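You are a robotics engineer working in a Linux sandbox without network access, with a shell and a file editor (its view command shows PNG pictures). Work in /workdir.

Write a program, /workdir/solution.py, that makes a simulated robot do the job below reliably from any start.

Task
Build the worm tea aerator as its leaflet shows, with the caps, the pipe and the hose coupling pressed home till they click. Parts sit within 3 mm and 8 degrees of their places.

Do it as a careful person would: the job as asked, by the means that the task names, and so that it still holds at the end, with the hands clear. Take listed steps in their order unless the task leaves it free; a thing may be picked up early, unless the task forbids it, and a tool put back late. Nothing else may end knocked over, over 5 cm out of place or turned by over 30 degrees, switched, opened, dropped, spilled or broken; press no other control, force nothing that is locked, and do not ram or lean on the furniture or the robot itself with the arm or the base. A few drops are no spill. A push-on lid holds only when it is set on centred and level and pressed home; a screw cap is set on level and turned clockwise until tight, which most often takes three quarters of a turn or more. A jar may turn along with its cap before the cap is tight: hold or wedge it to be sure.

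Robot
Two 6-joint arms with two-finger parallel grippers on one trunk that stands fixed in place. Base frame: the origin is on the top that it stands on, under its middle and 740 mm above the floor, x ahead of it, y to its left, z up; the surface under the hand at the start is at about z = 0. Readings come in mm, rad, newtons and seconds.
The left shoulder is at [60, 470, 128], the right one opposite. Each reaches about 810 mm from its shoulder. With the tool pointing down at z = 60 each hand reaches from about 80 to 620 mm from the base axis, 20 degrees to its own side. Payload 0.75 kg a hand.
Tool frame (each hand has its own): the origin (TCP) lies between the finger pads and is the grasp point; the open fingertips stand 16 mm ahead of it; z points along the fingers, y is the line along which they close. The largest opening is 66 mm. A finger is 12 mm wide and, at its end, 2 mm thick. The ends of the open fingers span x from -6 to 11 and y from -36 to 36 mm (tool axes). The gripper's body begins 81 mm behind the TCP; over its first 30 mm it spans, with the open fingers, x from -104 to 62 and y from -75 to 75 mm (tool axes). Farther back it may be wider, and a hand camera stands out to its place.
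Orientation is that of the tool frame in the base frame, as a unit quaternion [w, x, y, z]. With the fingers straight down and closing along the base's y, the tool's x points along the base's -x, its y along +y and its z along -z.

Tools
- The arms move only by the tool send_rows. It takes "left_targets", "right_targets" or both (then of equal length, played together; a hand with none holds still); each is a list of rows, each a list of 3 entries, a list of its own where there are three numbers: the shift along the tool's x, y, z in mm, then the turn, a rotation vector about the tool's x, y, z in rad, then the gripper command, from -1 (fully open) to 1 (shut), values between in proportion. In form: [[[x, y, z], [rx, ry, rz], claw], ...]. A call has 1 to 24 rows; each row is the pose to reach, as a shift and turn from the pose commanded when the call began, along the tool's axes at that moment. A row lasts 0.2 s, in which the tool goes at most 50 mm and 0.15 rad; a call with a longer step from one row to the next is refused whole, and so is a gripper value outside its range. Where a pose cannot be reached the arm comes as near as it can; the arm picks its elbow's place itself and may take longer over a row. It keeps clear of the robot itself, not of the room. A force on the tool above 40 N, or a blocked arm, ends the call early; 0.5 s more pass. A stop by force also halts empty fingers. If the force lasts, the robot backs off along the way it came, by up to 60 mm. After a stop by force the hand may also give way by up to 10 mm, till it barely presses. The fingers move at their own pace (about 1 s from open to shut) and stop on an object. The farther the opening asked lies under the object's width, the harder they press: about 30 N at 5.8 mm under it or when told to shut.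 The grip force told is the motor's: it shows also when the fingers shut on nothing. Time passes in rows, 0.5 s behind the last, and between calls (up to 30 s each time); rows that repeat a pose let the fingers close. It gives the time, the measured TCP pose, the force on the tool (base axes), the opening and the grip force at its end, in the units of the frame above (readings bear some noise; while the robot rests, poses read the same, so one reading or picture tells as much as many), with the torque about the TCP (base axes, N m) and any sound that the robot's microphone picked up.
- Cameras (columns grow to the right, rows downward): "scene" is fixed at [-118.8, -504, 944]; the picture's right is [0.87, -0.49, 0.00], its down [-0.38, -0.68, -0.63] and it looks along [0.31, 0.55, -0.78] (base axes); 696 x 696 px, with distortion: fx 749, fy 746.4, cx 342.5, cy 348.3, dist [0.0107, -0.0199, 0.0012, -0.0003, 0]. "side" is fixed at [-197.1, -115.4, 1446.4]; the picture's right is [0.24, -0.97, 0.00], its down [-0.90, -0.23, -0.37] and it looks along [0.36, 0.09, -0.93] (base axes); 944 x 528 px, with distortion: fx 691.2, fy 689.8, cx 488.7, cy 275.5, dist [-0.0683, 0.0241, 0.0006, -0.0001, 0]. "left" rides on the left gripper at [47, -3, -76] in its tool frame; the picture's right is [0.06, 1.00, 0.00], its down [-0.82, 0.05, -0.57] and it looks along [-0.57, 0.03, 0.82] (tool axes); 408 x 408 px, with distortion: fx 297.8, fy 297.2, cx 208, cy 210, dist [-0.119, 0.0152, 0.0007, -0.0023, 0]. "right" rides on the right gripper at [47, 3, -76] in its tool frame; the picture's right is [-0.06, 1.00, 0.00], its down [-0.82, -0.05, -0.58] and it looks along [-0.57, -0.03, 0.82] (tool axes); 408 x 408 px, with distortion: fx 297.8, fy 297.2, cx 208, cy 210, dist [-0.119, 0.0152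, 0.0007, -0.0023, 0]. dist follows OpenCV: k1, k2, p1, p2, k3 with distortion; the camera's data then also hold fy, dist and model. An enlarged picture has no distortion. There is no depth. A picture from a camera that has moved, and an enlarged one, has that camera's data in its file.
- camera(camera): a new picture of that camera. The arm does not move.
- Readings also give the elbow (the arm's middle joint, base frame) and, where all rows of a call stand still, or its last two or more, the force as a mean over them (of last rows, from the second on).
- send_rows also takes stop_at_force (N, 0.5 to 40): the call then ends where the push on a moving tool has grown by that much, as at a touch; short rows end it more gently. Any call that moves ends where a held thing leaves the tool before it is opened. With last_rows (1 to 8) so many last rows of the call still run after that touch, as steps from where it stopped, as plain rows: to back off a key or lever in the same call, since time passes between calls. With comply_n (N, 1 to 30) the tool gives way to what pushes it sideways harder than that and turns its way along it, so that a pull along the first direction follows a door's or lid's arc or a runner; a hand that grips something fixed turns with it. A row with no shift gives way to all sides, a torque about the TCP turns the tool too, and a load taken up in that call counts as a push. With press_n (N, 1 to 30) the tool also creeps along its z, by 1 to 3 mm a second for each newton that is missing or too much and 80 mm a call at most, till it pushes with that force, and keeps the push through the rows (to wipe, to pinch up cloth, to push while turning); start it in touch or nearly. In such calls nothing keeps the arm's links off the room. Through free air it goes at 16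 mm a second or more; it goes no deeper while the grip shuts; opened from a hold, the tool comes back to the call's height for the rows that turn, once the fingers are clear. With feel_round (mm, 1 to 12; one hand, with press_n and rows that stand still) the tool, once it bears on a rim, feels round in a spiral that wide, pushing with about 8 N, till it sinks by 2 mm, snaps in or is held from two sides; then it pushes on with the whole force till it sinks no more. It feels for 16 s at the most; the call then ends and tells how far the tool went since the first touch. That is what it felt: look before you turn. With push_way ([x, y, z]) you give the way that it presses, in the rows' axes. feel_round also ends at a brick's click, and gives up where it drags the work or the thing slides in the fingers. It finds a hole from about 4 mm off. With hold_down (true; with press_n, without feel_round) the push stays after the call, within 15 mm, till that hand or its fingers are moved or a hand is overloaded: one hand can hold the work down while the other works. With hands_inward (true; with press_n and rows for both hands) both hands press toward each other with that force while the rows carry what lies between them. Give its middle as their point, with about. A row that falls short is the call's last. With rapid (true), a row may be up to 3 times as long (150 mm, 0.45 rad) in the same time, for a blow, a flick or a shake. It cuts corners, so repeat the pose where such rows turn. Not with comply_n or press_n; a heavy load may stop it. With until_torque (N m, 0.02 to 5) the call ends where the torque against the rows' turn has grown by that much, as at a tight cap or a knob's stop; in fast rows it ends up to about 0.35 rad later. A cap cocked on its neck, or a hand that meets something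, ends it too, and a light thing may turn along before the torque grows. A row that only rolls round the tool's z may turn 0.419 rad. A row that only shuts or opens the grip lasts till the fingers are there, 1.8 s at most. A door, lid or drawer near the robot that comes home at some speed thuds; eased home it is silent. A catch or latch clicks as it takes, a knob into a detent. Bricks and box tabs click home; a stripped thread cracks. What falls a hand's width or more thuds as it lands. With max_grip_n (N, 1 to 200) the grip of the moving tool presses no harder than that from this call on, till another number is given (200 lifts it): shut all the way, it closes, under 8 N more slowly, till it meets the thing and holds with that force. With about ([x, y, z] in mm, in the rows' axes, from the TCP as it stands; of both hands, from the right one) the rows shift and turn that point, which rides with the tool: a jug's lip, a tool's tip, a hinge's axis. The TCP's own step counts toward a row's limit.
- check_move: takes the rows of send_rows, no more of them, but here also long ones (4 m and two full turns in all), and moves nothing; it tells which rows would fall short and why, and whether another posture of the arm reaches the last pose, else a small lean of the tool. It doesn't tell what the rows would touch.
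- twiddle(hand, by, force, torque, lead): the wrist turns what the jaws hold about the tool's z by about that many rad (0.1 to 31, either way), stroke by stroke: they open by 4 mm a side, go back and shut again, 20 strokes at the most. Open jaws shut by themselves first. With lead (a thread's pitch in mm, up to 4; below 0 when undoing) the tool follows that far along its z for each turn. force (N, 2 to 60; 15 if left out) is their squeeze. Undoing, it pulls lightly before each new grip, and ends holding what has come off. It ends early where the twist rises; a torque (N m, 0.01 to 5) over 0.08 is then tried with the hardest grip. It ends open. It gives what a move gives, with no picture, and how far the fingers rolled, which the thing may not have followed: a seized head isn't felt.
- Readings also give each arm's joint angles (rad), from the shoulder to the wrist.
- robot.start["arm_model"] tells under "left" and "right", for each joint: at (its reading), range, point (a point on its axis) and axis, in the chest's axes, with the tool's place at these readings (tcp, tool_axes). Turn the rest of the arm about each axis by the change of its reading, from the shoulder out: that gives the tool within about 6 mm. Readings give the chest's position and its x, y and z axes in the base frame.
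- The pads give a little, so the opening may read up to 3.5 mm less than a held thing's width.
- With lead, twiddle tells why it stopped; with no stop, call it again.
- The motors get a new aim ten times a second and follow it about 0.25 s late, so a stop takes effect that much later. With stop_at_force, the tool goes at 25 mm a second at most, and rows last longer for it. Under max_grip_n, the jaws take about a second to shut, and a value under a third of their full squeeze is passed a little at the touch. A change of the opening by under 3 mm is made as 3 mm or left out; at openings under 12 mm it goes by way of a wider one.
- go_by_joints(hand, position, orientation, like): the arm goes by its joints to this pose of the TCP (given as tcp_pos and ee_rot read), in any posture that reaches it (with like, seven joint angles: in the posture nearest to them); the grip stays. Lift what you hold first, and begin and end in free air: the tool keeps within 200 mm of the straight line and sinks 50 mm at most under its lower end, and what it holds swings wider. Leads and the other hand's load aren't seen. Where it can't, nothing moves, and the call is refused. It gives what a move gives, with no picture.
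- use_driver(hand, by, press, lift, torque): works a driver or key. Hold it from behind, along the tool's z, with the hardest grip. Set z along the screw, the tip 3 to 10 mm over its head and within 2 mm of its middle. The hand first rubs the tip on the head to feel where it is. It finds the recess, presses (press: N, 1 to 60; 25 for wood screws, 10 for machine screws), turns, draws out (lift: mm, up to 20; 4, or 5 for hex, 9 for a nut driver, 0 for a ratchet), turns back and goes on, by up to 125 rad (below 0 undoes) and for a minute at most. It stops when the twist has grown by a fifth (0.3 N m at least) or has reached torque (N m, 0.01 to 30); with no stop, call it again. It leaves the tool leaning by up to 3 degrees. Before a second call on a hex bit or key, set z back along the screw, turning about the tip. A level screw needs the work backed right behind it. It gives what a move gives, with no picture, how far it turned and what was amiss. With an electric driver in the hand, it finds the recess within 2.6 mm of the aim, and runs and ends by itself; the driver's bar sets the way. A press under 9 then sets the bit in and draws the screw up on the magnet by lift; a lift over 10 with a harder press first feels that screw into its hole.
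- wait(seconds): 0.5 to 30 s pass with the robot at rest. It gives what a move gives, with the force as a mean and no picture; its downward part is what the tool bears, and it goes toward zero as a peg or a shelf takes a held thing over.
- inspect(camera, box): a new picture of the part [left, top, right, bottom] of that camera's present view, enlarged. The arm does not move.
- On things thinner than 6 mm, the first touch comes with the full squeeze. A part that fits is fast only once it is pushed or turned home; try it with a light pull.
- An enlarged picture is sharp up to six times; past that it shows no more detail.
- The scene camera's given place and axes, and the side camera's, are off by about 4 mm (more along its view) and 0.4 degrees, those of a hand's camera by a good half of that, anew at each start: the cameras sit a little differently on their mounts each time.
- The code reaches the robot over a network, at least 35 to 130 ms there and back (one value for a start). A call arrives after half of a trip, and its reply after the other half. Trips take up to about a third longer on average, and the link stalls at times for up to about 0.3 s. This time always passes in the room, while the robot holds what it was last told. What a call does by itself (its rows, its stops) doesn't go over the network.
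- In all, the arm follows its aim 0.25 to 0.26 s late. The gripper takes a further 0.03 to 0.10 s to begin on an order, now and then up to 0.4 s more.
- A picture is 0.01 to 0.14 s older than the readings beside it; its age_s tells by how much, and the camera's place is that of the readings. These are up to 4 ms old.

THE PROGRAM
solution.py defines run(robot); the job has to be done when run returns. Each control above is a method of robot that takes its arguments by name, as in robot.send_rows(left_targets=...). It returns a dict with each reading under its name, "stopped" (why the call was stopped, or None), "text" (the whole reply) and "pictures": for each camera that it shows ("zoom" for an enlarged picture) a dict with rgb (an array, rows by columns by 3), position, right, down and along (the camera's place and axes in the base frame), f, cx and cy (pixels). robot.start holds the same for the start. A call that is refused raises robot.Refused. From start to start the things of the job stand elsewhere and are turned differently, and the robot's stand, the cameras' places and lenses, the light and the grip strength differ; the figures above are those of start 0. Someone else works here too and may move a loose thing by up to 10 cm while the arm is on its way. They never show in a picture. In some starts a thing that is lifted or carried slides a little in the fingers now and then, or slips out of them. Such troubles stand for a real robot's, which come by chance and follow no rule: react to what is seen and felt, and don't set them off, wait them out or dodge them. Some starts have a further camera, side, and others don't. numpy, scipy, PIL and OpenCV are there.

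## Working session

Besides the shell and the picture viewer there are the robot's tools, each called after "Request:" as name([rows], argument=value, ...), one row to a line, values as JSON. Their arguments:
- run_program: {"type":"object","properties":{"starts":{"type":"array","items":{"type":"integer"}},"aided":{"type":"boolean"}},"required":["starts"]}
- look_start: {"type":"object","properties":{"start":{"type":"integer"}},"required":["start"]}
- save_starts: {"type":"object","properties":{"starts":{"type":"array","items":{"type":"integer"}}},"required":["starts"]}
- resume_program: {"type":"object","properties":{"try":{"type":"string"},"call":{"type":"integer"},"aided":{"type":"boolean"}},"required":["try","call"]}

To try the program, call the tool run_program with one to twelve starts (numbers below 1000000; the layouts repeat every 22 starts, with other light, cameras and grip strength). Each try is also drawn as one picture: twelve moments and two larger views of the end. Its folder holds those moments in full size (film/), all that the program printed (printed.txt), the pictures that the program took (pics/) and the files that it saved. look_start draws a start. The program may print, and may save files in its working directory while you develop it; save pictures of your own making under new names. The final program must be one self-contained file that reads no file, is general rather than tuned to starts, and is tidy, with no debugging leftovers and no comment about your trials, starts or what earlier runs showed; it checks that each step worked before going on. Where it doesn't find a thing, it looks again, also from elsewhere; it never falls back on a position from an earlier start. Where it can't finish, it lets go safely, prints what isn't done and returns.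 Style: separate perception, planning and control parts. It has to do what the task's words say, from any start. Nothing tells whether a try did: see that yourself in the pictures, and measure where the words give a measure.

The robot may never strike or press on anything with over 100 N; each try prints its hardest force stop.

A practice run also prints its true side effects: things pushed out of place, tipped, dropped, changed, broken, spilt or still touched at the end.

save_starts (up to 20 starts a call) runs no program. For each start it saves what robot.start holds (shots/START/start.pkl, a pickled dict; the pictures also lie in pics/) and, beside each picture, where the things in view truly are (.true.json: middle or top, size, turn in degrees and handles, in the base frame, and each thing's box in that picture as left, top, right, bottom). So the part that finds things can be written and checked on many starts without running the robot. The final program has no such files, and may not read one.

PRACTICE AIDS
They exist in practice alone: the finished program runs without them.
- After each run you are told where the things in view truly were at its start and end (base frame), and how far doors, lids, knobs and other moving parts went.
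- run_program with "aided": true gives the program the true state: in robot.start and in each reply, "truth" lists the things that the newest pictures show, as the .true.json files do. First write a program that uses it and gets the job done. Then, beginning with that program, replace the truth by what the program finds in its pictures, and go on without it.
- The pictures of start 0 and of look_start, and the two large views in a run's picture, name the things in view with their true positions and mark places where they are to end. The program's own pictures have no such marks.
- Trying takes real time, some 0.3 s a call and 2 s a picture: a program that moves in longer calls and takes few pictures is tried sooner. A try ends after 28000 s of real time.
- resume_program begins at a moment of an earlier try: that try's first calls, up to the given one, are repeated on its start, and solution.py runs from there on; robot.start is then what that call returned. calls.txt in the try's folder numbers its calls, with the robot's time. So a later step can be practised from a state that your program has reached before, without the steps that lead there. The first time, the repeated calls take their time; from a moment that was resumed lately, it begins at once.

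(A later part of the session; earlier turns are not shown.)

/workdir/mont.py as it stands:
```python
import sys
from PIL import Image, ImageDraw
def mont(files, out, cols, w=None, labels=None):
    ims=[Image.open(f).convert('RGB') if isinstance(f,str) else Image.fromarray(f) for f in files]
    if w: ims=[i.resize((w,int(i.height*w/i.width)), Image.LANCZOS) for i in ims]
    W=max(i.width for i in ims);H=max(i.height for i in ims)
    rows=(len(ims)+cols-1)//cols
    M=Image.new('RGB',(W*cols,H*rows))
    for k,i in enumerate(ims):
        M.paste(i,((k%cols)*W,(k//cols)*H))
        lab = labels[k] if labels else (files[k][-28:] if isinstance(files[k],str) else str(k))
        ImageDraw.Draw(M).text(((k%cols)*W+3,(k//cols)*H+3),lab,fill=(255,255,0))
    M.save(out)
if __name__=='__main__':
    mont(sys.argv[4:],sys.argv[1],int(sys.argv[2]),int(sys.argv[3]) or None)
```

View /workdir/tmp/m1.png

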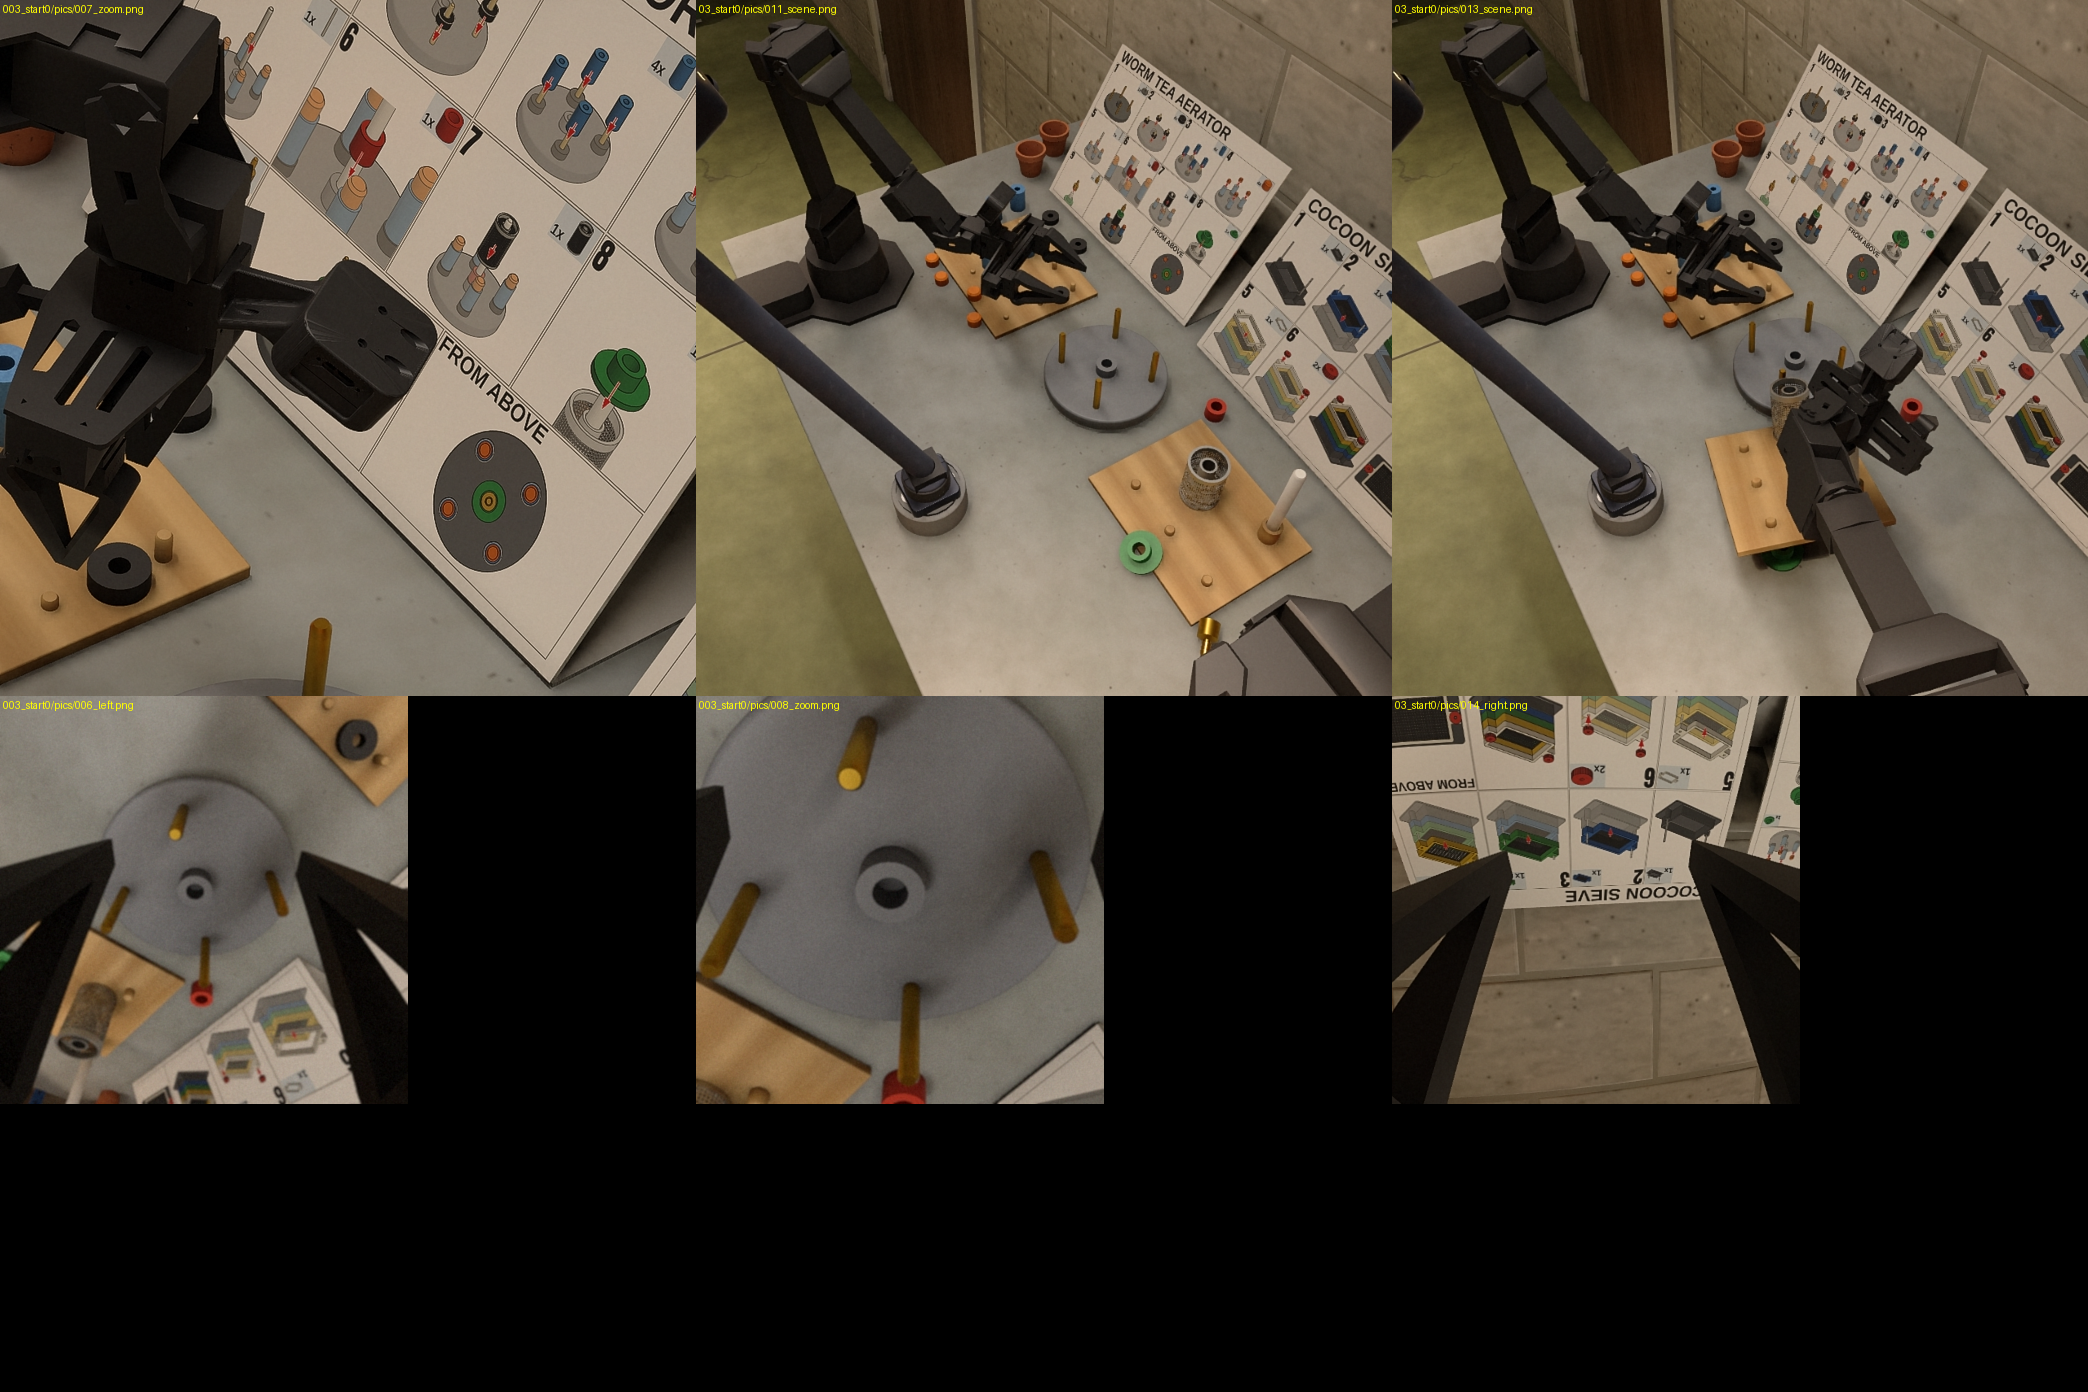

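```bash
cd /workdir
mkdir -p src; cat > src/a_geometry.py <<'E'
import itertools
import math

import cv2
import numpy as np
from scipy.spatial.transform import Rotation

# ======================================================================================
# Geometry: millimetres and radians; a pose is a 4 x 4 matrix
# ======================================================================================

EX, EY, UP = np.eye(3)
DEG = math.pi / 180
norm = np.linalg.norm


def unit(v):
    v = np.asarray(v, float)
    return v / np.maximum(norm(v, axis=-1, keepdims=True), 1e-12)


def turn(vector):
    """Rotation matrix of a rotation vector."""
    return cv2.Rodrigues(np.asarray(vector, float))[0]


def turn_vector(matrix):
    return Rotation.from_matrix(matrix[:3, :3]).as_rotvec()


def pose(rotation=None, place=(0, 0, 0)):
    result = np.eye(4)
    if rotation is not None:
        result[:3, :3] = rotation
    result[:3, 3] = place
    return result


def inverse(frame):
    return pose(frame[:3, :3].T, -frame[:3, :3].T @ frame[:3, 3])


def carry(frame, points):
    return np.asarray(points, float) @ frame[:3, :3].T + frame[:3, 3]


def shifted(frame, shift):
    return pose(frame[:3, :3], frame[:3, 3] + shift)


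def nudged(frame, step):
    """The frame shifted by step[:3] and turned about its origin by step[3:], in outer axes."""
    return pose(turn(step[3:]) @ frame[:3, :3], frame[:3, 3] + step[:3])


def difference(frame, start):
    """The step that nudges start into frame."""
    return np.r_[frame[:3, 3] - start[:3, 3], turn_vector(frame[:3, :3] @ start[:3, :3].T)]


def swing(a, b):
    """Shortest rotation that takes the direction a to the direction b."""
    axis = np.cross(a, b)
    if norm(axis) < 1e-9:
        axis = np.cross(a, EX if abs(a[0]) < 0.9 else EY)
    return turn(unit(axis) * angle_between(a, b))


def angle_between(a, b):
    return math.atan2(norm(np.cross(a, b)), np.dot(a, b))


def axis_pose(place, axis=UP):
    return pose(swing(UP, unit(axis)), place)


def level(heading):
    return np.array([math.cos(heading), math.sin(heading), 0.0])


def wrap(angle):
    return (angle + math.pi) % (2 * math.pi) - math.pi


def tool_axes(heading, lean):
    """Tool pointing down, then leaning its fingers out along the heading (camera side low)."""
    return turn(UP * heading) @ turn(-EY * lean) @ np.diag([-1.0, 1.0, -1.0])


class Kinematics:
    """One arm: waist, shoulder, elbow and a three-axis wrist. Angles have the same sense for both arms."""

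    def __init__(self, model, chest):
        used = [0, 1, 3, 4, 5, 6]
        point, axis = np.array(model['point']), np.array(model['axis'])
        tcp, at = np.array(model['tcp']), np.array(model['at'])
        self.sense = np.ones(6)
        self.sense[0] = np.sign(axis[0][2])
        self.sense[3] = np.sign(axis[4] @ (point[5] - point[3]))
        self.sense[5] = np.sign(axis[6] @ (tcp - point[5]))
        self.limits = np.sort(np.array(model['range'])[used] * self.sense[:, None], axis=1)
        self.shoulder = point[1] + chest
        upper = point[3] - point[1]
        self.upper, self.fore, self.hand = norm(upper), norm(point[5] - point[3]), norm(tcp - point[5])
        self.bend = math.atan2(upper @ level(at[0] * self.sense[0]), upper[2]) - at[1]
        self.used = used

    def from_readings(self, angles):
        return np.array(angles)[self.used] * self.sense

    def to_readings(self, q):
        return [float(a) for a in np.insert(q * self.sense, 2, 0.0)]

    def chain(self, q):
        """Tool pose, and a point and the axis of each joint."""
        waist = turn(UP * q[0])
        side = waist[:, 1]
        elbow = self.shoulder + waist @ [math.sin(q[1] + self.bend), 0, math.cos(q[1] + self.bend)] * self.upper
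        fore = waist @ turn(EY * (q[1] + q[2] - math.pi / 2))
        wrist = elbow + fore[:, 0] * self.fore
        hand = fore @ turn(EX * q[3]) @ turn(EY * q[4])
        rolled = hand @ turn(EX * q[5])
        tool = pose(np.c_[-rolled[:, 2], rolled[:, 1], rolled[:, 0]], wrist + hand[:, 0] * self.hand)
        points = np.array([self.shoulder, self.shoulder, elbow, wrist, wrist, wrist])
        return tool, points, np.array([UP, side, side, fore[:, 0], hand[:, 1], hand[:, 0]])

    def tool(self, q):
        return self.chain(q)[0]

    def postures(self, tool, margin=0.05, spare=6.0):
        """All elbow-up joint angles that reach the pose, clear of the joints' ends and of full stretch."""
        reach = tool[:3, 3] - tool[:3, 2] * self.hand - self.shoulder
        span = norm(reach)
        if not 60 < span < self.upper + self.fore - spare:
            return []
        waist = math.atan2(reach[1], reach[0])
        inner = math.acos((self.upper ** 2 + self.fore ** 2 - span ** 2) / (2 * self.upper * self.fore))
        lift = math.acos((self.upper ** 2 + span ** 2 - self.fore ** 2) / (2 * self.upper * span))
        shoulder = math.acos(reach[2] / span) - lift - self.bend
        elbow = math.pi - inner + self.bend
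        fore = turn(UP * waist) @ turn(EY * (shoulder + elbow - math.pi / 2))
        m = fore.T @ np.c_[tool[:3, 2], tool[:3, 1], -tool[:3, 0]]
        pitch = math.acos(min(1.0, max(-1.0, m[0, 0])))
        first, last = math.atan2(m[1, 0], -m[2, 0]), math.atan2(m[0, 1], m[0, 2])
        both = (np.array([waist, shoulder, elbow, first, pitch, last]),
                np.array([waist, shoulder, elbow, wrap(first + math.pi), -pitch, wrap(last + math.pi)]))
        return [q for q in both if np.all(q > self.limits[:, 0] + margin) and np.all(q < self.limits[:, 1] - margin)]

    def nearest(self, tool, like, **room):
        found = self.postures(tool, **room)
        return min(found, key=lambda q: np.abs(q - like).sum()) if found else None
E
cat > dv.py <<'E'
"""dev helpers"""
import sys,glob,json,pickle,os
import numpy as np, cv2
from PIL import Image
np.set_printoptions(precision=2,suppress=True,linewidth=170)
def loadpic(f):
    f=f[:-4] if f.endswith('.png') else f
    d=json.load(open(f+'.json')); d['rgb']=np.array(Image.open(f+'.png').convert('RGB')); return d
def truth(s):
    T={}
    for f in glob.glob(f'/workdir/shots/{s%22}/pics/*.true.json'):
        for t in json.load(open(f))['things']: T[(t['name'],tuple(t['centre']))]=t
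    return list(T.values())
def start(s): return pickle.load(open(f'/workdir/shots/{s}/start.pkl','rb'))
from mont import mont
E
python3 - <<'E'
import sys; sys.path.insert(0,'/workdir/src')
from dv import *
from a_geometry import *
s=start(0)
for h in ('left','right'):
    K=Kinematics(s['arm_model'][h],np.array(s['chest position']))
    q=K.from_readings(s[h+'_joint angles']); print(K.sense,K.bend,K.upper,K.fore,K.hand,K.tool(q)[:3].round(3),K.postures(K.tool(q)),q)
q=K.from_readings([1.283, -0.178, 0.0, 2.101, -1.136, 1.051, 1.67]); T=K.tool(q); print(T[:3,3],Rotation.from_matrix(T[:3,:3]).as_quat().round(3),K.postures(T))
# camera mounts & lenses over starts
for i in range(0,20,2):
    s=start(i)
    for h in ('left','right'):
        K=Kinematics(s['arm_model'][h],np.array(s['chest position']))
        T=K.tool(K.from_readings(s['arm_model'][h]['at'])); p=s['pictures'][h]
        C=inverse(T)@pose(np.c_[p['right'],p['down'],p['along']],p['position'])
        print(i,h,C[:3,3],C[:3,2],p['f'],p['rgb'].shape,p.get('dist'),s['chest position'])
E
```

```text
[-1.  1.  1. -1.  1. -1.] 0.1958674741556892 305.88962061501854 300.0332981520551 199.81964367899369 [[ -1.     0.    -0.01 299.46]
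 [  0.     1.     0.01 292.23]
 [  0.01   0.01  -1.   331.34]] [array([-0.64, -0.14,  1.38,  0.  ,  1.92, -0.63])] [-0.64 -0.14  1.38 -0.    1.92 -0.64]
[1. 1. 1. 1. 1. 1.] 0.19585134882950317 305.8484265122186 300.0286319670175 199.81971874667425 [[  -1.     -0.     -0.01  395.62]
 [  -0.      1.      0.   -468.93]
 [   0.01    0.     -1.    203.25]] [array([ 0.  , -0.07,  1.73,  0.  ,  1.49,  0.  ])] [ 0.   -0.07  1.73  0.    1.49  0.  ]
[ 311.79 -174.22  227.49] [-0.06  0.87  0.02  0.49] [array([ 1.28, -0.18,  2.1 , -1.14,  1.05,  1.67]), array([ 1.28, -0.18,  2.1 ,  2.01, -1.05, -1.47])]
0 left [ 47.22  -3.11 -76.39] [-0.58  0.04  0.82] 297.8 (408, 408, 3) [-0.12  0.02  0.   -0.    0.  ] [0.2, -0.0, 128.0]
0 right [ 47.93   2.14 -76.61] [-0.58 -0.03  0.82] 297.8 (408, 408, 3) [-0.12  0.02  0.   -0.    0.  ] [0.2, -0.0, 128.0]
2 left [ 47.06  -2.65 -76.03] [-0.57  0.03  0.82] 297.8 (408, 408, 3) [-0.12  0.02  0.   -0.    0.  ] [0.1, 0.0, 128.0]
2 right [ 46.1    3.18 -76.58] [-0.57 -0.03  0.82] 297.8 (408, 408, 3) [-0.12  0.02  0.   -0.    0.  ] [0.1, 0.0, 128.0]
4 left [ 47.02  -2.87 -76.18] [-0.57  0.03  0.82] 297.8 (408, 408, 3) [-0.12  0.02  0.   -0.    0.  ] [-0.1, 0.1, 128.1]
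4 right [ 47.93   2.64 -76.58] [-0.57 -0.04  0.82] 297.8 (408, 408, 3) [-0.12  0.02  0.   -0.    0.  ] [-0.1, 0.1, 128.1]
6 left [ 47.27  -2.32 -76.4 ] [-0.58  0.03  0.82] 297.8 (408, 408, 3) [-0.12  0.02  0.   -0.    0.  ] [0.1, -0.2, 128.0]
6 right [ 46.42   3.9  -76.72] [-0.57 -0.04  0.82] 297.8 (408, 408, 3) [-0.12  0.02  0.   -0.    0.  ] [0.1, -0.2, 128.0]
8 left [ 47.32  -3.03 -76.41] [-0.58  0.04  0.82] 297.8 (408, 408, 3) [-0.12  0.02  0.   -0.    0.  ] [0.1, -0.0, 127.8]
8 right [ 48.2    3.46 -76.68] [-0.58 -0.03  0.82] 297.8 (408, 408, 3) [-0.12  0.02  0.   -0.    0.  ] [0.1, -0.0, 127.8]
10 left [ 46.83  -3.   -76.13] [-0.57  0.04  0.82] 297.8 (408, 408, 3) [-0.12  0.02  0.   -0.    0.  ] [-0.0, 0.0, 128.1]
10 right [ 47.2    1.98 -76.04] [-0.57 -0.03  0.82] 297.8 (408, 408, 3) [-0.12  0.02  0.   -0.    0.  ] [-0.0, 0.0, 128.1]
12 left [ 46.9   -2.83 -76.17] [-0.57  0.04  0.82] 297.8 (408, 408, 3) [-0.12  0.02  0.   -0.    0.  ] [0.1, 0.0, 128.0]
12 right [ 46.84   1.96 -76.7 ] [-0.57 -0.03  0.82] 297.8 (408, 408, 3) [-0.12  0.02  0.   -0.    0.  ] [0.1, 0.0, 128.0]
14 left [ 46.96  -2.68 -76.44] [-0.57  0.04  0.82] 297.8 (408, 408, 3) [-0.12  0.02  0.   -0.    0.  ] [0.0, -0.0, 127.9]
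14 right [ 45.22   4.01 -75.47] [-0.57 -0.03  0.82] 297.8 (408, 408, 3) [-0.12  0.02  0.   -0.    0.  ] [0.0, -0.0, 127.9]
16 left [ 47.37  -2.75 -75.88] [-0.57  0.04  0.82] 297.8 (408, 408, 3) [-0.12  0.02  0.   -0.    0.  ] [0.0, -0.2, 128.1]
16 right [ 47.88   3.56 -76.23] [-0.58 -0.03  0.82] 297.8 (408, 408, 3) [-0.12  0.02  0.   -0.    0.  ] [0.0, -0.2, 128.1]
18 left [ 47.2   -2.41 -76.2 ] [-0.58  0.04  0.82] 297.8 (408, 408, 3) [-0.12  0.02  0.   -0.    0.  ] [0.1, -0.0, 128.2]
18 right [ 46.21   3.58 -76.61] [-0.58 -0.03  0.82] 297.8 (408, 408, 3) [-0.12  0.02  0.   -0.    0.  ] [0.1, -0.0, 128.2]
```

```bash
cd /workdir; cat > src/b_shapes.py <<'E'
from a_geometry import *  # DEV


class View:
    """One picture with its lens; `frame` is the camera's pose (right, down, along)."""

    def __init__(self, picture, frame=None):
        self.rgb = np.asarray(picture['rgb'])
        self.height, self.width = self.rgb.shape[:2]
        self.focal = np.array([picture['f'], picture.get('fy') or picture['f']], float)
        self.centre = np.array([picture['cx'], picture['cy']], float)
        dist = picture.get('dist')
        self.dist = np.zeros(5) if dist is None else np.array(dist, float)
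        u, _, vt = np.linalg.svd(np.c_[picture['right'], picture['down'], picture['along']])
        self.told = pose(u @ vt, picture['position'])
        self.frame = self.told if frame is None else frame
        self.tone = cv2.GaussianBlur(np.sqrt(self.rgb.astype(np.float32) + 4) * 16, (0, 0), 0.8)

    @property
    def eye(self):
        return self.frame[:3, 3]

    def local(self, points):
        return (np.asarray(points, float) - self.eye) @ self.frame[:3, :3]

    def pixels(self, points):
        local = self.local(points)
        flat = np.clip(local[..., :2] / np.maximum(local[..., 2:], 1.0), -1.2, 1.2)
        x, y = flat[..., 0], flat[..., 1]
        k1, k2, p1, p2, k3 = self.dist
        r2 = x * x + y * y
        gain = 1 + r2 * (k1 + r2 * (k2 + r2 * k3))
        bent = np.stack([x * gain + 2 * p1 * x * y + p2 * (r2 + 2 * x * x),
                         y * gain + p1 * (r2 + 2 * y * y) + 2 * p2 * x * y], -1)
        return bent * self.focal + self.centre

    def rays(self, pixels):
        flat = (np.asarray(pixels, float).reshape(-1, 1, 2) - self.centre) / self.focal
        flat = cv2.undistortPoints(flat, np.eye(3), self.dist).reshape(-1, 2)
        return unit(np.c_[flat, np.ones(len(flat))]) @ self.frame[:3, :3].T

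    def at_height(self, pixels, z):
        rays = self.rays(pixels)
        return self.eye + rays * ((z - self.eye[2]) / np.minimum(rays[:, 2:], -1e-3))

    def shows(self, points, border=2.0):
        px = self.pixels(points)
        return ((self.local(points)[..., 2] > 10) & (px[..., 0] > border) & (px[..., 1] > border)
                & (px[..., 0] < self.width - 1 - border) & (px[..., 1] < self.height - 1 - border))

    def scale(self, point):
        """Pixels to the millimetre at a point."""
        return self.focal[0] / max(self.local(point)[2], 10.0)


def sample(image, pixels):
    pixels = np.asarray(pixels, np.float32)
    return cv2.remap(image, pixels[..., 0], pixels[..., 1], cv2.INTER_LINEAR, borderMode=cv2.BORDER_REPLICATE)


class Shape:
    """Turned solids with parallel axes; each is (x, y, profile), the (radius, z) profile going out, up and in."""

    def __init__(self, *solids):
        self.solids = [(x, y, np.array(profile, float)) for x, y, profile in solids]
        rings, walls, tubes = [], [], []
        for index, (x, y, profile) in enumerate(self.solids):
            ahead = np.roll(profile, -1, 0) - profile
            normals = unit(np.c_[ahead[:, 1], -ahead[:, 0]])
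            for i, (r, z) in enumerate(profile):
                before, after = normals[i - 1], normals[i]
                if r > 0:
                    rings.append([x, y, r, z, *before, *after, before[0] * after[1] - before[1] * after[0], index])
                if after[0] > 0.3 and ahead[i, 1] > 1.2:
                    walls.append([x, y, r, z, *(profile[i] + ahead[i]), *after, index])
            heights = np.unique(profile[:, 1])
            for low, high in zip(heights, heights[1:]):
                spans = [(a, b) for a, b in zip(profile, profile + ahead) if min(a[1], b[1]) <= low and max(a[1], b[1]) >= high]
                radii = sorted(sorted(np.interp([low, high], *np.array(sorted([a, b], key=lambda p: p[1])).T[::-1]))
                               for a, b in spans)
                tubes += [[x, y, inner[1], outer[0], low, high] for inner, outer in zip(radii[::2], radii[1::2])]
        self.rings, self.walls, self.tubes = np.array(rings), np.array(walls), np.array(tubes)

    def blocks(self, points, eye, slack=0.15):
        """Which points does the shape hide from the eye? Both are given in the shape's frame."""
        x, y, inner, outer, low, high = self.tubes.T
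        way = unit(eye - points)
        length = norm(eye - points, axis=1)[:, None]
        climb = np.where(np.abs(way[:, 2:]) < 1e-9, 1e-9, way[:, 2:])
        t0, t1 = (low - points[:, 2:]) / climb, (high - points[:, 2:]) / climb
        start, end = np.maximum(np.minimum(t0, t1), 0), np.minimum(np.maximum(t0, t1), length)
        dx, dy = points[:, :1] - x, points[:, 1:2] - y
        a = np.maximum(way[:, :1] ** 2 + way[:, 1:2] ** 2, 1e-12)
        middle = -(dx * way[:, :1] + dy * way[:, 1:2]) / a
        miss = dx * dx + dy * dy - middle * middle * a

        def within(radius):
            half = np.sqrt(np.maximum(radius ** 2 - miss, 0) / a)
            return np.maximum(np.minimum(end, middle + half) - np.maximum(start, middle - half), 0)
        return (within(outer - slack) - within(np.where(inner > 0, inner + slack, 0))).sum(1) > 0.4

    def edges(self, eye, spacing):
        """Visible edge points, their tangents and outward normals, whether they are outlines, and their solid."""
        counts = np.clip((2 * math.pi * self.rings[:, 2] / spacing).astype(int), 10, 120)
        ring = np.repeat(self.rings, counts, 0)
        angle = np.concatenate([np.arange(n) * 2 * math.pi / n for n in counts])
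        radial = np.c_[np.cos(angle), np.sin(angle), np.zeros(len(angle))]
        points = ring[:, [0, 1, 3]] + radial * ring[:, 2:3]
        first, second = radial * ring[:, 4:5] + UP * ring[:, 5:6], radial * ring[:, 6:7] + UP * ring[:, 7:8]
        sight = unit(eye - points)
        facing = np.c_[(first * sight).sum(1), (second * sight).sum(1)]
        outline = (facing.min(1) < 0) & (ring[:, 8] > 0)
        keep = outline & (facing.max(1) > 0) | (facing.min(1) > 0.12) & (np.abs(ring[:, 8]) > 0.6)
        found = [np.c_[points, np.cross(UP, radial), unit(first + second), outline, ring[:, 9]][keep]]
        for x, y, r0, z0, r1, z1, nr, nz, index in self.walls:
            cosine = (r0 - nz * (eye[2] - z0) / nr) / max(math.hypot(eye[0] - x, eye[1] - y), 1e-6)
            if abs(cosine) < 0.98:
                count = min(max(int((z1 - z0) / spacing), 1), 60)
                share = (np.arange(count)[:, None] + 0.5) / count
                for side in (-1, 1):
                    out = level(math.atan2(eye[1] - y, eye[0] - x) + side * math.acos(cosine))
                    along = out * (r1 - r0) + UP * (z1 - z0)
                    rest = np.r_[unit(along), out * nr + UP * nz, 1, index]
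                    found.append(np.c_[np.array([x, y, z0]) + out * r0 + share * along, np.tile(rest, (count, 1))])
        found = np.concatenate(found)
        found = found[~self.blocks(found[:, :3] + found[:, 6:9] * 0.1, eye)]
        return found[:, :3], found[:, 3:6], found[:, 6:9], found[:, 9] > 0, found[:, 10].astype(int)
E
cat > meas.py <<'E'
import sys; sys.path.insert(0,'/workdir/src')
from dv import *
from b_shapes import *
from scipy.optimize import least_squares
def draw(view,shape,T,img=None,up=1,col=(0,255,0)):
    if img is None: img=cv2.resize(view.rgb,None,fx=up,fy=up,interpolation=cv2.INTER_CUBIC) if up!=1 else view.rgb.copy()
    P,Tn,N,o,idx=shape.edges(carry(inverse(T),view.eye),5/view.scale(T[:3,3])/up)
    for (u,v),oo in zip((view.pixels(carry(T,P))+.5)*up-.5,o):
        cv2.circle(img,(int(round(u*16)),int(round(v*16))),8,col if oo else (255,0,255),-1,cv2.LINE_AA,4)
    return img
def search(view,shape,T,rng,sp=4):
    P,Tn,N,o,idx=shape.edges(carry(inverse(T),view.eye),sp/view.scale(T[:3,3]))
    W=carry(T,P); ok=view.shows(W,4); W=W[ok]; Tn=Tn[ok]@T[:3,:3].T
    px=view.pixels(W); t=unit(view.pixels(W+Tn*.1)-px); n=np.c_[t[:,1],-t[:,0]]
    s=np.arange(-rng-1,rng+1.01,.5)
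    L=sum(sample(view.tone,px[:,None]+n[:,None]*s[None,:,None]+t[:,None]*k) for k in(-1.5,0,1.5))/3
    g=norm(L[:,2:]-L[:,:-2],axis=2); s=s[1:-1]
    k=np.argmax(g[:,1:-1]*np.exp(-.5*(s[1:-1]/rng)**2),1)+1; i=np.arange(len(k))
    a,b,c=g[i,k-1],g[i,k],g[i,k+1]; good=(b>=a)&(b>=c)&(b>1.5)
    off=s[k]+.25*(a-c)/np.minimum(a-2*b+c,-1e-6)
    return (px+n*off[:,None])[good], n[good], b[good]
def fitdims(items,x0,rngs=(12,8,5,3,2,2),prior=None):
    """items(x)-> list of (view,shape,T)"""
    from scipy.spatial import cKDTree
    x=np.array(x0,float)
    for rng in rngs:
        obs=[search(v,s,T,rng) for v,s,T in items(x)]
        def res(xx):
            out=[]
            for (v,s,T),(q,n,b) in zip(items(xx),obs):
                P,Tn,*_=s.edges(carry(inverse(T),v.eye),2/v.scale(T[:3,3]))
                W=carry(T,P); px=v.pixels(W); t=unit(v.pixels(W+Tn@T[:3,:3].T*.1)-px)
                m=np.c_[t[:,1],-t[:,0]]
                d,j=cKDTree(np.c_[px,np.abs(m)*10]).query(np.c_[q,np.abs(n)*10])
                out.append(((q-px[j])*m[j]).sum(1)*np.sign((m[j]*n).sum(1))*np.minimum(b/5,1))
            if prior is not None: out.append((xx-x0)*prior)
            return np.concatenate(out)
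        def jac(xx):
            return np.array([(res(xx+e*.1)-res(xx-e*.1))/.2 for e in np.eye(len(xx))]).T
        r=least_squares(res,x,jac,loss='cauchy',f_scale=rng/4,max_nfev=4); x=r.x
    return x,np.median(np.abs(r.fun))
E
python3 - <<'E'
from meas import *
d='runs/002_start0/pics/'
v=View(loadpic(d+'006_zoom'))
print(v.at_height([[349,400]],20), v.at_height([[128,355],[393,236],[572,450],[299,582]],20))
def base(R,H,rp,pr,ph,sr,sh,hr):
    posts=[(pr*np.cos(a),pr*np.sin(a),[(0,H),(rp,H),(rp,H+ph-3),(rp-1.5,H+ph),(0,H+ph)]) for a in np.arange(4)*np.pi/2]
    return Shape((0,0,[(0,2),(R,2),(R,H-3),(R-3,H),(0,H)]),(0,0,[(hr,H),(sr,H),(sr,H+sh),(hr,H+sh)]),*posts)
P=v.at_height([[128,355],[393,236],[572,450],[299,582]],20); c=P.mean(0); print(c,norm(P-c,axis=1),np.degrees(np.arctan2(*(P-c)[:,1::-1].T)))
a=np.arctan2(*(P-c)[0,1::-1])
def items(x): return [(v,base(*x[3:]),pose(turn(UP*x[2]/70),[x[0],x[1],0]))]
x,e=fitdims(items,[c[0],c[1],a*70,98,20,4.7,75,66,16,17,8.5],prior=1);print(x,e)
Image.fromarray(draw(*items(x)[0])).save('tmp/a.png')
E
```

```text
[[320.48  56.21  20.  ]] [[269.48 105.77  20.  ]
 [369.23 105.38  20.  ]
 [369.93   5.71  20.  ]
 [269.91   5.69  20.  ]]
[319.64  55.64  20.  ] [70.91 70.24 70.87 70.48] [ 135.01   45.09  -44.79 -134.87]
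[320.77  57.61 165.62  98.93  15.83   4.95  75.08  64.46  15.97  20.83   8.35] 0.14464063285315212
```

View /workdir/tmp/a.png

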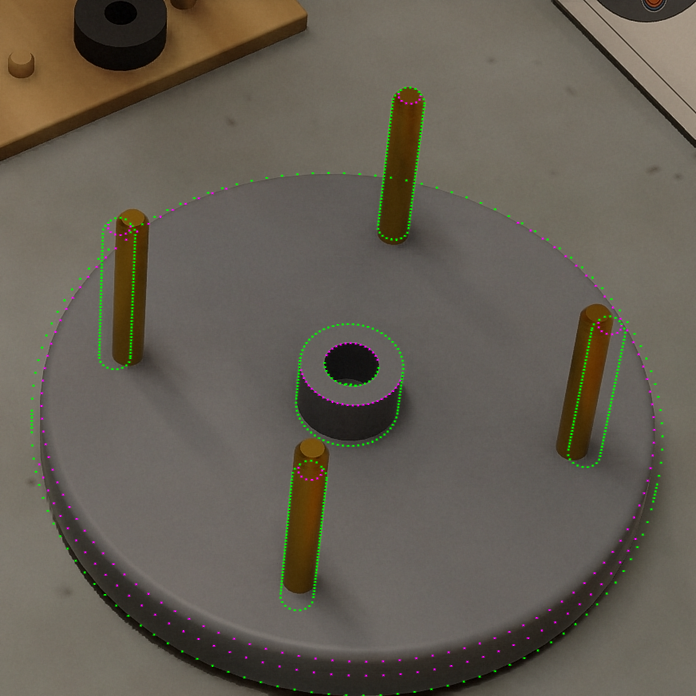

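```bash
cd /workdir; cat > solution.py <<'E'
import sys; sys.path.insert(0,'/workdir/src')
import pickle
from b_shapes import *
def quat(R):
    q=Rotation.from_matrix(R[:3,:3]).as_quat(); return [float(a) for a in (q[3],q[0],q[1],q[2])]
def run(robot):
    s=robot.start; rng=np.random.default_rng(1); log=[]
    B=np.array([320,56,40.])
    r=robot.send_rows(right_targets=[[[0,0,-40*i],[0,0,0],-1] for i in (1,2,3)])
    for h,n in (('left',26),('right',14)):
        K=Kinematics(s['arm_model'][h],np.array(s['chest position']))
        q=K.from_readings(s[h+'_joint angles']); q0=q.copy(); k=0
        head=math.atan2(*(B-K.shoulder)[1::-1])
        while k<n:
            R=tool_axes(head+rng.uniform(-1.3,1.3)*(k%3>0),rng.uniform(-30,50)*DEG)@turn(UP*rng.uniform(-1.5,1.5)*(k%3==2))
            look=R@unit([-rng.uniform(.3,.6),0,.85])
            p=B-look*rng.uniform(230,380)-R@[47,0,-76]
            if not (180<p[0]<450 and (170 if h=='left' else 260)<p[2]<380): continue
            T=pose(R,p); qq=K.nearest(T,q,margin=.2,spare=15)
            if qq is None or abs(qq[3])>1.7 or abs(qq[5])>2.3: continue
            path=[K.tool(q+(qq-q)*t) for t in np.linspace(0,1,12)]
            pts=np.concatenate([carry(t,[[0,0,16],[-104,0,-90],[60,0,-80],[0,75,-90],[0,-75,-90]]) for t in path])
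            if k and (pts[:,2].min()<(130 if h=='left' else 215) or pts[:,0].max()>540 or pts[:,0].min()<90): continue
            try: r=robot.go_by_joints(hand=h,position=p.tolist(),orientation=quat(R),like=K.to_readings(qq))
            except robot.Refused as e: print(e); k+=1; continue
            r2=robot.wait(seconds=1.0)
            pic=robot.camera(camera=h)['pictures'][h]
            log.append(dict(h=h,cmd=T,q=qq,r=r,r2=r2,pic=pic)); q=qq; k+=1
            if r['stopped']: print(r['stopped']); break
        if h=='left':
            robot.go_by_joints(hand=h,position=[300,400,330],orientation=quat(tool_axes(0,0)))
    pickle.dump(dict(log=log,start=s),open('log.pkl','wb'))
E
```

```text
(no output)
```

Request:
run_program(starts=[0,22,44])

```text
start 0: the program ran to its end; ended at 130 s after 122 calls; force stops 0; side effects: none; picture: runs/004_start0/film.png
truly, at the start (base frame, mm): rubber gasket middle [288.0, 501.0, 6.0], turned -148.0 degrees; air stone middle [408.0, 496.0, 23.0], turned 101.0 degrees; rubber gasket middle [448.0, 339.0, 6.0], turned 68.0 degrees; air stone middle [357.0, 367.0, 32.0], turned -16.0 degrees; rubber gasket middle [444.0, 432.0, 6.0], turned 148.0 degrees; air stone middle [355.0, 490.0, 23.0], turned -20.0 degrees; rubber gasket middle [352.0, 243.0, 15.0], turned -11.0 degrees; air stone middle [285.0, 373.0, 32.0], turned -68.0 degrees; spacer collar middle [434.0, -76.0, 11.0], turned 46.0 degrees; mesh basket middle [328.0, -175.0, 49.0], turned -157.0 degrees; basket lid middle [205.0, -207.0, 18.0], turned -79.0 degrees; stone cap middle [201.0, 436.0, 9.0], turned -139.0 degrees; stone cap middle [196.0, 386.0, 9.0], turned -156.0 degrees; stone cap middle [202.0, 271.0, 9.0],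 turned 20.0 degrees; stone cap middle [226.0, 317.0, 18.0], turned 77.0 degrees; air pipe middle [368.0, -271.0, 92.0], turned -90.0 degrees
truly, at the end (base frame, mm): rubber gasket middle [288.0, 501.0, 6.0], turned -148.0 degrees; air stone middle [408.0, 496.0, 23.0], turned 101.0 degrees; rubber gasket middle [448.0, 339.0, 6.0], turned 68.0 degrees; air stone middle [357.0, 367.0, 32.0], turned -16.0 degrees; rubber gasket middle [444.0, 432.0, 6.0], turned 148.0 degrees; air stone middle [355.0, 490.0, 23.0], turned -20.0 degrees; rubber gasket middle [352.0, 243.0, 15.0], turned -11.0 degrees; air stone middle [285.0, 373.0, 32.0], turned -68.0 degrees; spacer collar middle [434.0, -76.0, 11.0], turned 46.0 degrees; mesh basket middle [328.0, -175.0, 49.0], turned -157.0 degrees; basket lid middle [205.0, -207.0, 18.0], turned -79.0 degrees; stone cap middle [201.0, 436.0, 9.0], turned -139.0 degrees; stone cap middle [196.0, 386.0, 9.0], turned -156.0 degrees; stone cap middle [202.0, 271.0, 9.0], turned 20.0 degrees; stone cap middle [226.0, 317.0, 18.0], turned 77.0 degrees; air pipe middle [368.0, -271.0, 92.0], turned -90.0 degrees

start 22: the program ran to its end; ended at 128 s after 122 calls; force stops 0; side effects: none; picture: runs/004_start22/film.png
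truly, at the start (base frame, mm): rubber gasket middle [288.0, 501.0, 6.0], turned -148.0 degrees; air stone middle [408.0, 496.0, 23.0], turned 101.0 degrees; rubber gasket middle [448.0, 339.0, 6.0], turned 68.0 degrees; air stone middle [357.0, 367.0, 32.0], turned -16.0 degrees; rubber gasket middle [444.0, 432.0, 6.0], turned 148.0 degrees; air stone middle [355.0, 490.0, 23.0], turned -20.0 degrees; rubber gasket middle [352.0, 243.0, 15.0], turned -11.0 degrees; air stone middle [285.0, 373.0, 32.0], turned -68.0 degrees; spacer collar middle [434.0, -76.0, 11.0], turned 46.0 degrees; mesh basket middle [328.0, -175.0, 49.0], turned -157.0 degrees; basket lid middle [205.0, -207.0, 18.0], turned -79.0 degrees; stone cap middle [201.0, 436.0, 9.0], turned -139.0 degrees; stone cap middle [196.0, 386.0, 9.0], turned -156.0 degrees; stone cap middle [202.0, 271.0, 9.0], turned 20.0 degrees; stone cap middle [226.0, 317.0, 18.0], turned 77.0 degrees; air pipe middle [368.0, -271.0, 92.0], turned -90.0 degrees
truly, at the end (base frame, mm): rubber gasket middle [288.0, 501.0, 6.0], turned -148.0 degrees; air stone middle [408.0, 496.0, 23.0], turned 101.0 degrees; rubber gasket middle [448.0, 339.0, 6.0], turned 68.0 degrees; air stone middle [357.0, 367.0, 32.0], turned -16.0 degrees; rubber gasket middle [444.0, 432.0, 6.0], turned 148.0 degrees; air stone middle [355.0, 490.0, 23.0], turned -20.0 degrees; rubber gasket middle [352.0, 243.0, 15.0], turned -11.0 degrees; air stone middle [285.0, 373.0, 32.0], turned -68.0 degrees; spacer collar middle [434.0, -76.0, 11.0], turned 46.0 degrees; mesh basket middle [328.0, -175.0, 49.0], turned -157.0 degrees; basket lid middle [205.0, -207.0, 18.0], turned -79.0 degrees; stone cap middle [201.0, 436.0, 9.0], turned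 -139.0 degrees; stone cap middle [196.0, 386.0, 9.0], turned -156.0 degrees; stone cap middle [202.0, 271.0, 9.0], turned 20.0 degrees; stone cap middle [226.0, 317.0, 18.0], turned 77.0 degrees; air pipe middle [368.0, -271.0, 92.0], turned -90.0 degrees

start 44: the program ran to its end; ended at 133 s after 122 calls; force stops 0; side effects: none; picture: runs/004_start44/film.png
truly, at the start (base frame, mm): rubber gasket middle [288.0, 501.0, 6.0], turned -148.0 degrees; air stone middle [408.0, 496.0, 23.0], turned 101.0 degrees; rubber gasket middle [448.0, 339.0, 6.0], turned 68.0 degrees; air stone middle [357.0, 367.0, 32.0], turned -16.0 degrees; rubber gasket middle [444.0, 432.0, 6.0], turned 148.0 degrees; air stone middle [355.0, 490.0, 23.0], turned -20.0 degrees; rubber gasket middle [352.0, 243.0, 15.0], turned -11.0 degrees; air stone middle [285.0, 373.0, 32.0], turned -68.0 degrees; spacer collar middle [434.0, -76.0, 11.0], turned 46.0 degrees; mesh basket middle [328.0, -175.0, 49.0], turned -157.0 degrees; basket lid middle [205.0, -207.0, 18.0], turned -79.0 degrees; stone cap middle [201.0, 436.0, 9.0], turned -139.0 degrees; stone cap middle [196.0, 386.0, 9.0], turned -156.0 degrees; stone cap middle [202.0, 271.0, 9.0], turned 20.0 degrees; stone cap middle [226.0, 317.0, 18.0], turned 77.0 degrees; air pipe middle [368.0, -271.0, 92.0], turned -90.0 degrees
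truly, at the end (base frame, mm): rubber gasket middle [288.0, 501.0, 6.0], turned -148.0 degrees; air stone middle [408.0, 496.0, 23.0], turned 101.0 degrees; rubber gasket middle [448.0, 339.0, 6.0], turned 68.0 degrees; air stone middle [357.0, 367.0, 32.0], turned -16.0 degrees; rubber gasket middle [444.0, 432.0, 6.0], turned 148.0 degrees; air stone middle [355.0, 490.0, 23.0], turned -20.0 degrees; rubber gasket middle [352.0, 243.0, 15.0], turned -11.0 degrees; air stone middle [285.0, 373.0, 32.0], turned -68.0 degrees; spacer collar middle [434.0, -76.0, 11.0], turned 46.0 degrees; mesh basket middle [328.0, -175.0, 49.0], turned -157.0 degrees; basket lid middle [205.0, -207.0, 18.0], turned -79.0 degrees; stone cap middle [201.0, 436.0, 9.0], turned -139.0 degrees; stone cap middle [196.0, 386.0, 9.0], turned -156.0 degrees; stone cap middle [202.0, 271.0, 9.0], turned 20.0 degrees; stone cap middle [226.0, 317.0, 18.0], turned 77.0 degrees; air pipe middle [368.0, -271.0, 92.0], turned -90.0 degrees
```

```bash
cd /workdir; ls runs; python3 - <<'E'
from dv import *
import glob
for d in sorted(glob.glob('runs/*'))[-3:]:
    L=pickle.load(open(d+'/log.pkl','rb'))['log']; print(len(L))
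mont([l['pic']['rgb'] for l in L[::3]][:12],'tmp/a.png',4,300)
E
```

```text
002_start0
003_start0
004_start0
004_start22
004_start44
40
40
40
```

View /workdir/tmp/a.png

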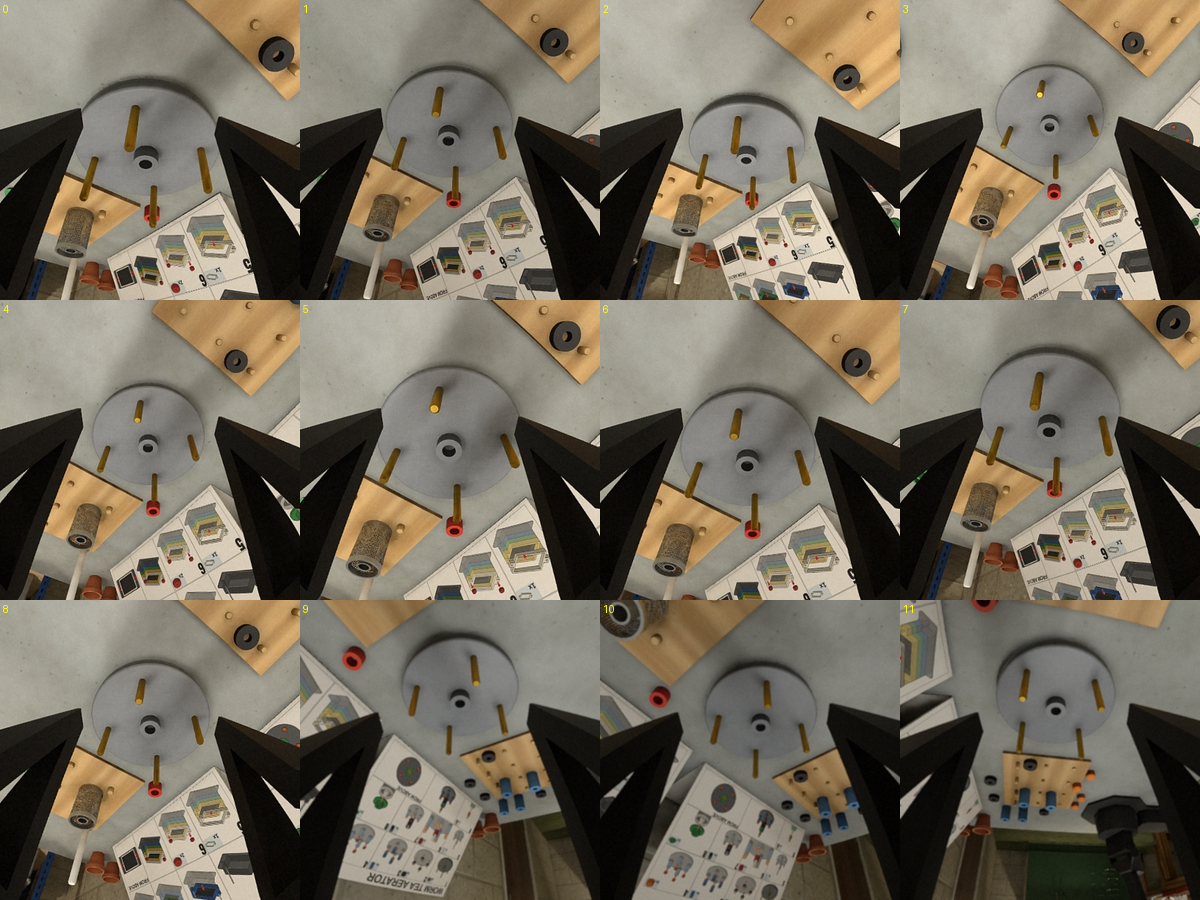

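```bash
cd /workdir; cat > plot.py <<'E'
import numpy as np, cv2
def scatter(groups, xr, yr, out, size=800):
    img=np.full((size,size,3),255,np.uint8)
    def px(x,y): return (int((x-xr[0])/(xr[1]-xr[0])*size), int(size-(y-yr[0])/(yr[1]-yr[0])*size))
    for x in np.arange(np.ceil(xr[0]*2)/2,xr[1],.5): cv2.line(img,px(x,yr[0]),px(x,yr[1]),(225,225,225)); cv2.putText(img,'%.1f'%x,(px(x,0)[0],size-4),0,.4,(0,0,0))
    for y in np.arange(np.ceil(yr[0]*2)/2,yr[1],.5): cv2.line(img,px(xr[0],y),px(xr[1],y),(225,225,225)); cv2.putText(img,'%.1f'%y,(2,px(0,y)[1]),0,.4,(0,0,0))
    for k,(n,(P,c)) in enumerate(groups.items()):
        for x,y in P: cv2.circle(img,px(x,y),1,c,-1)
        cv2.putText(img,n,(size-120,20+k*16),0,.5,c)
    cv2.imwrite(out,img[...,::-1])
E
python3 - <<'E'
from meas import *
from plot import scatter
cols={'rubber gasket':(0,0,0),'air stone':(0,0,255),'stone cap':(255,128,0),'spacer collar':(255,0,0),'basket lid':(0,160,0),'air pipe':(200,0,200),'table':(150,150,150),'wood':(140,100,40)}
G={k:([],c) for k,c in cols.items()}
rng=np.random.default_rng(0)
for s in range(20):
    st=start(s); T=truth(s)
    for cam in ('side','scene'):
        v=View(st['pictures'][cam]); im=cv2.GaussianBlur(v.rgb.astype(np.float32),(0,0),.8)+3
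        P=np.c_[rng.uniform(100,450,3000),rng.uniform(-450,450,3000),np.zeros(3000)]
        c=sample(im,v.pixels(P)[None])[0]; l=np.log(c); ab=np.c_[l[:,0]-l[:,1],l[:,2]-l[:,1]]
        ok=(c[:,1]>70)&(norm(ab-[.05,-.1],axis=1)<.25); w=np.median(ab[ok],0); lum=np.median(c[ok,1])
        if cam=='side': print(s,w,lum,end=' | ')
        G['table'][0].extend(ab[ok][:50]-w); G['wood'][0].extend((ab[(~ok)&(c[:,1]>80)]-w)[:50])
        for t in T:
            if t['name'] not in G: continue
            P=np.array(t['centre'])+rng.normal(0,4,(20,3)); c=sample(im,v.pixels(P)[None])[0]; l=np.log(c)
            G[t['name']][0].extend(np.c_[l[:,0]-l[:,1],l[:,2]-l[:,1]]-w)
scatter(G,(-1.2,2.2),(-2,1),'tmp/a.png',700)
E
```

```text
0 [ 0.07 -0.1 ] 136.68883 | 1 [ 0.07 -0.1 ] 138.63943 | 2 [ 0.05 -0.08] 127.94473 | 3 [ 0.06 -0.12] 125.615814 | 4 [ 0.04 -0.09] 134.20732 | 5 [ 0.1  -0.15] 132.53296 | 6 [ 0.02 -0.08] 140.77225 | 7 [-0.01 -0.06] 127.75436 | 8 [ 0.04 -0.1 ] 122.82526 | 9 [ 0.08 -0.12] 127.271866 | 10 [ 0.04 -0.09] 117.72908 | 11 [ 0.06 -0.06] 134.72258 | 12 [ 0.07 -0.13] 130.06207 | 13 [ 0.01 -0.04] 153.17447 | 14 [ 0.02 -0.07] 147.9221 | 15 [ 0.07 -0.1 ] 127.370575 | 16 [ 0.05 -0.09] 126.7289 | 17 [ 0.11 -0.13] 112.37778 | 18 [ 0.01 -0.07] 130.4061 | 19 [-0.01 -0.05] 141.35092 | 
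```

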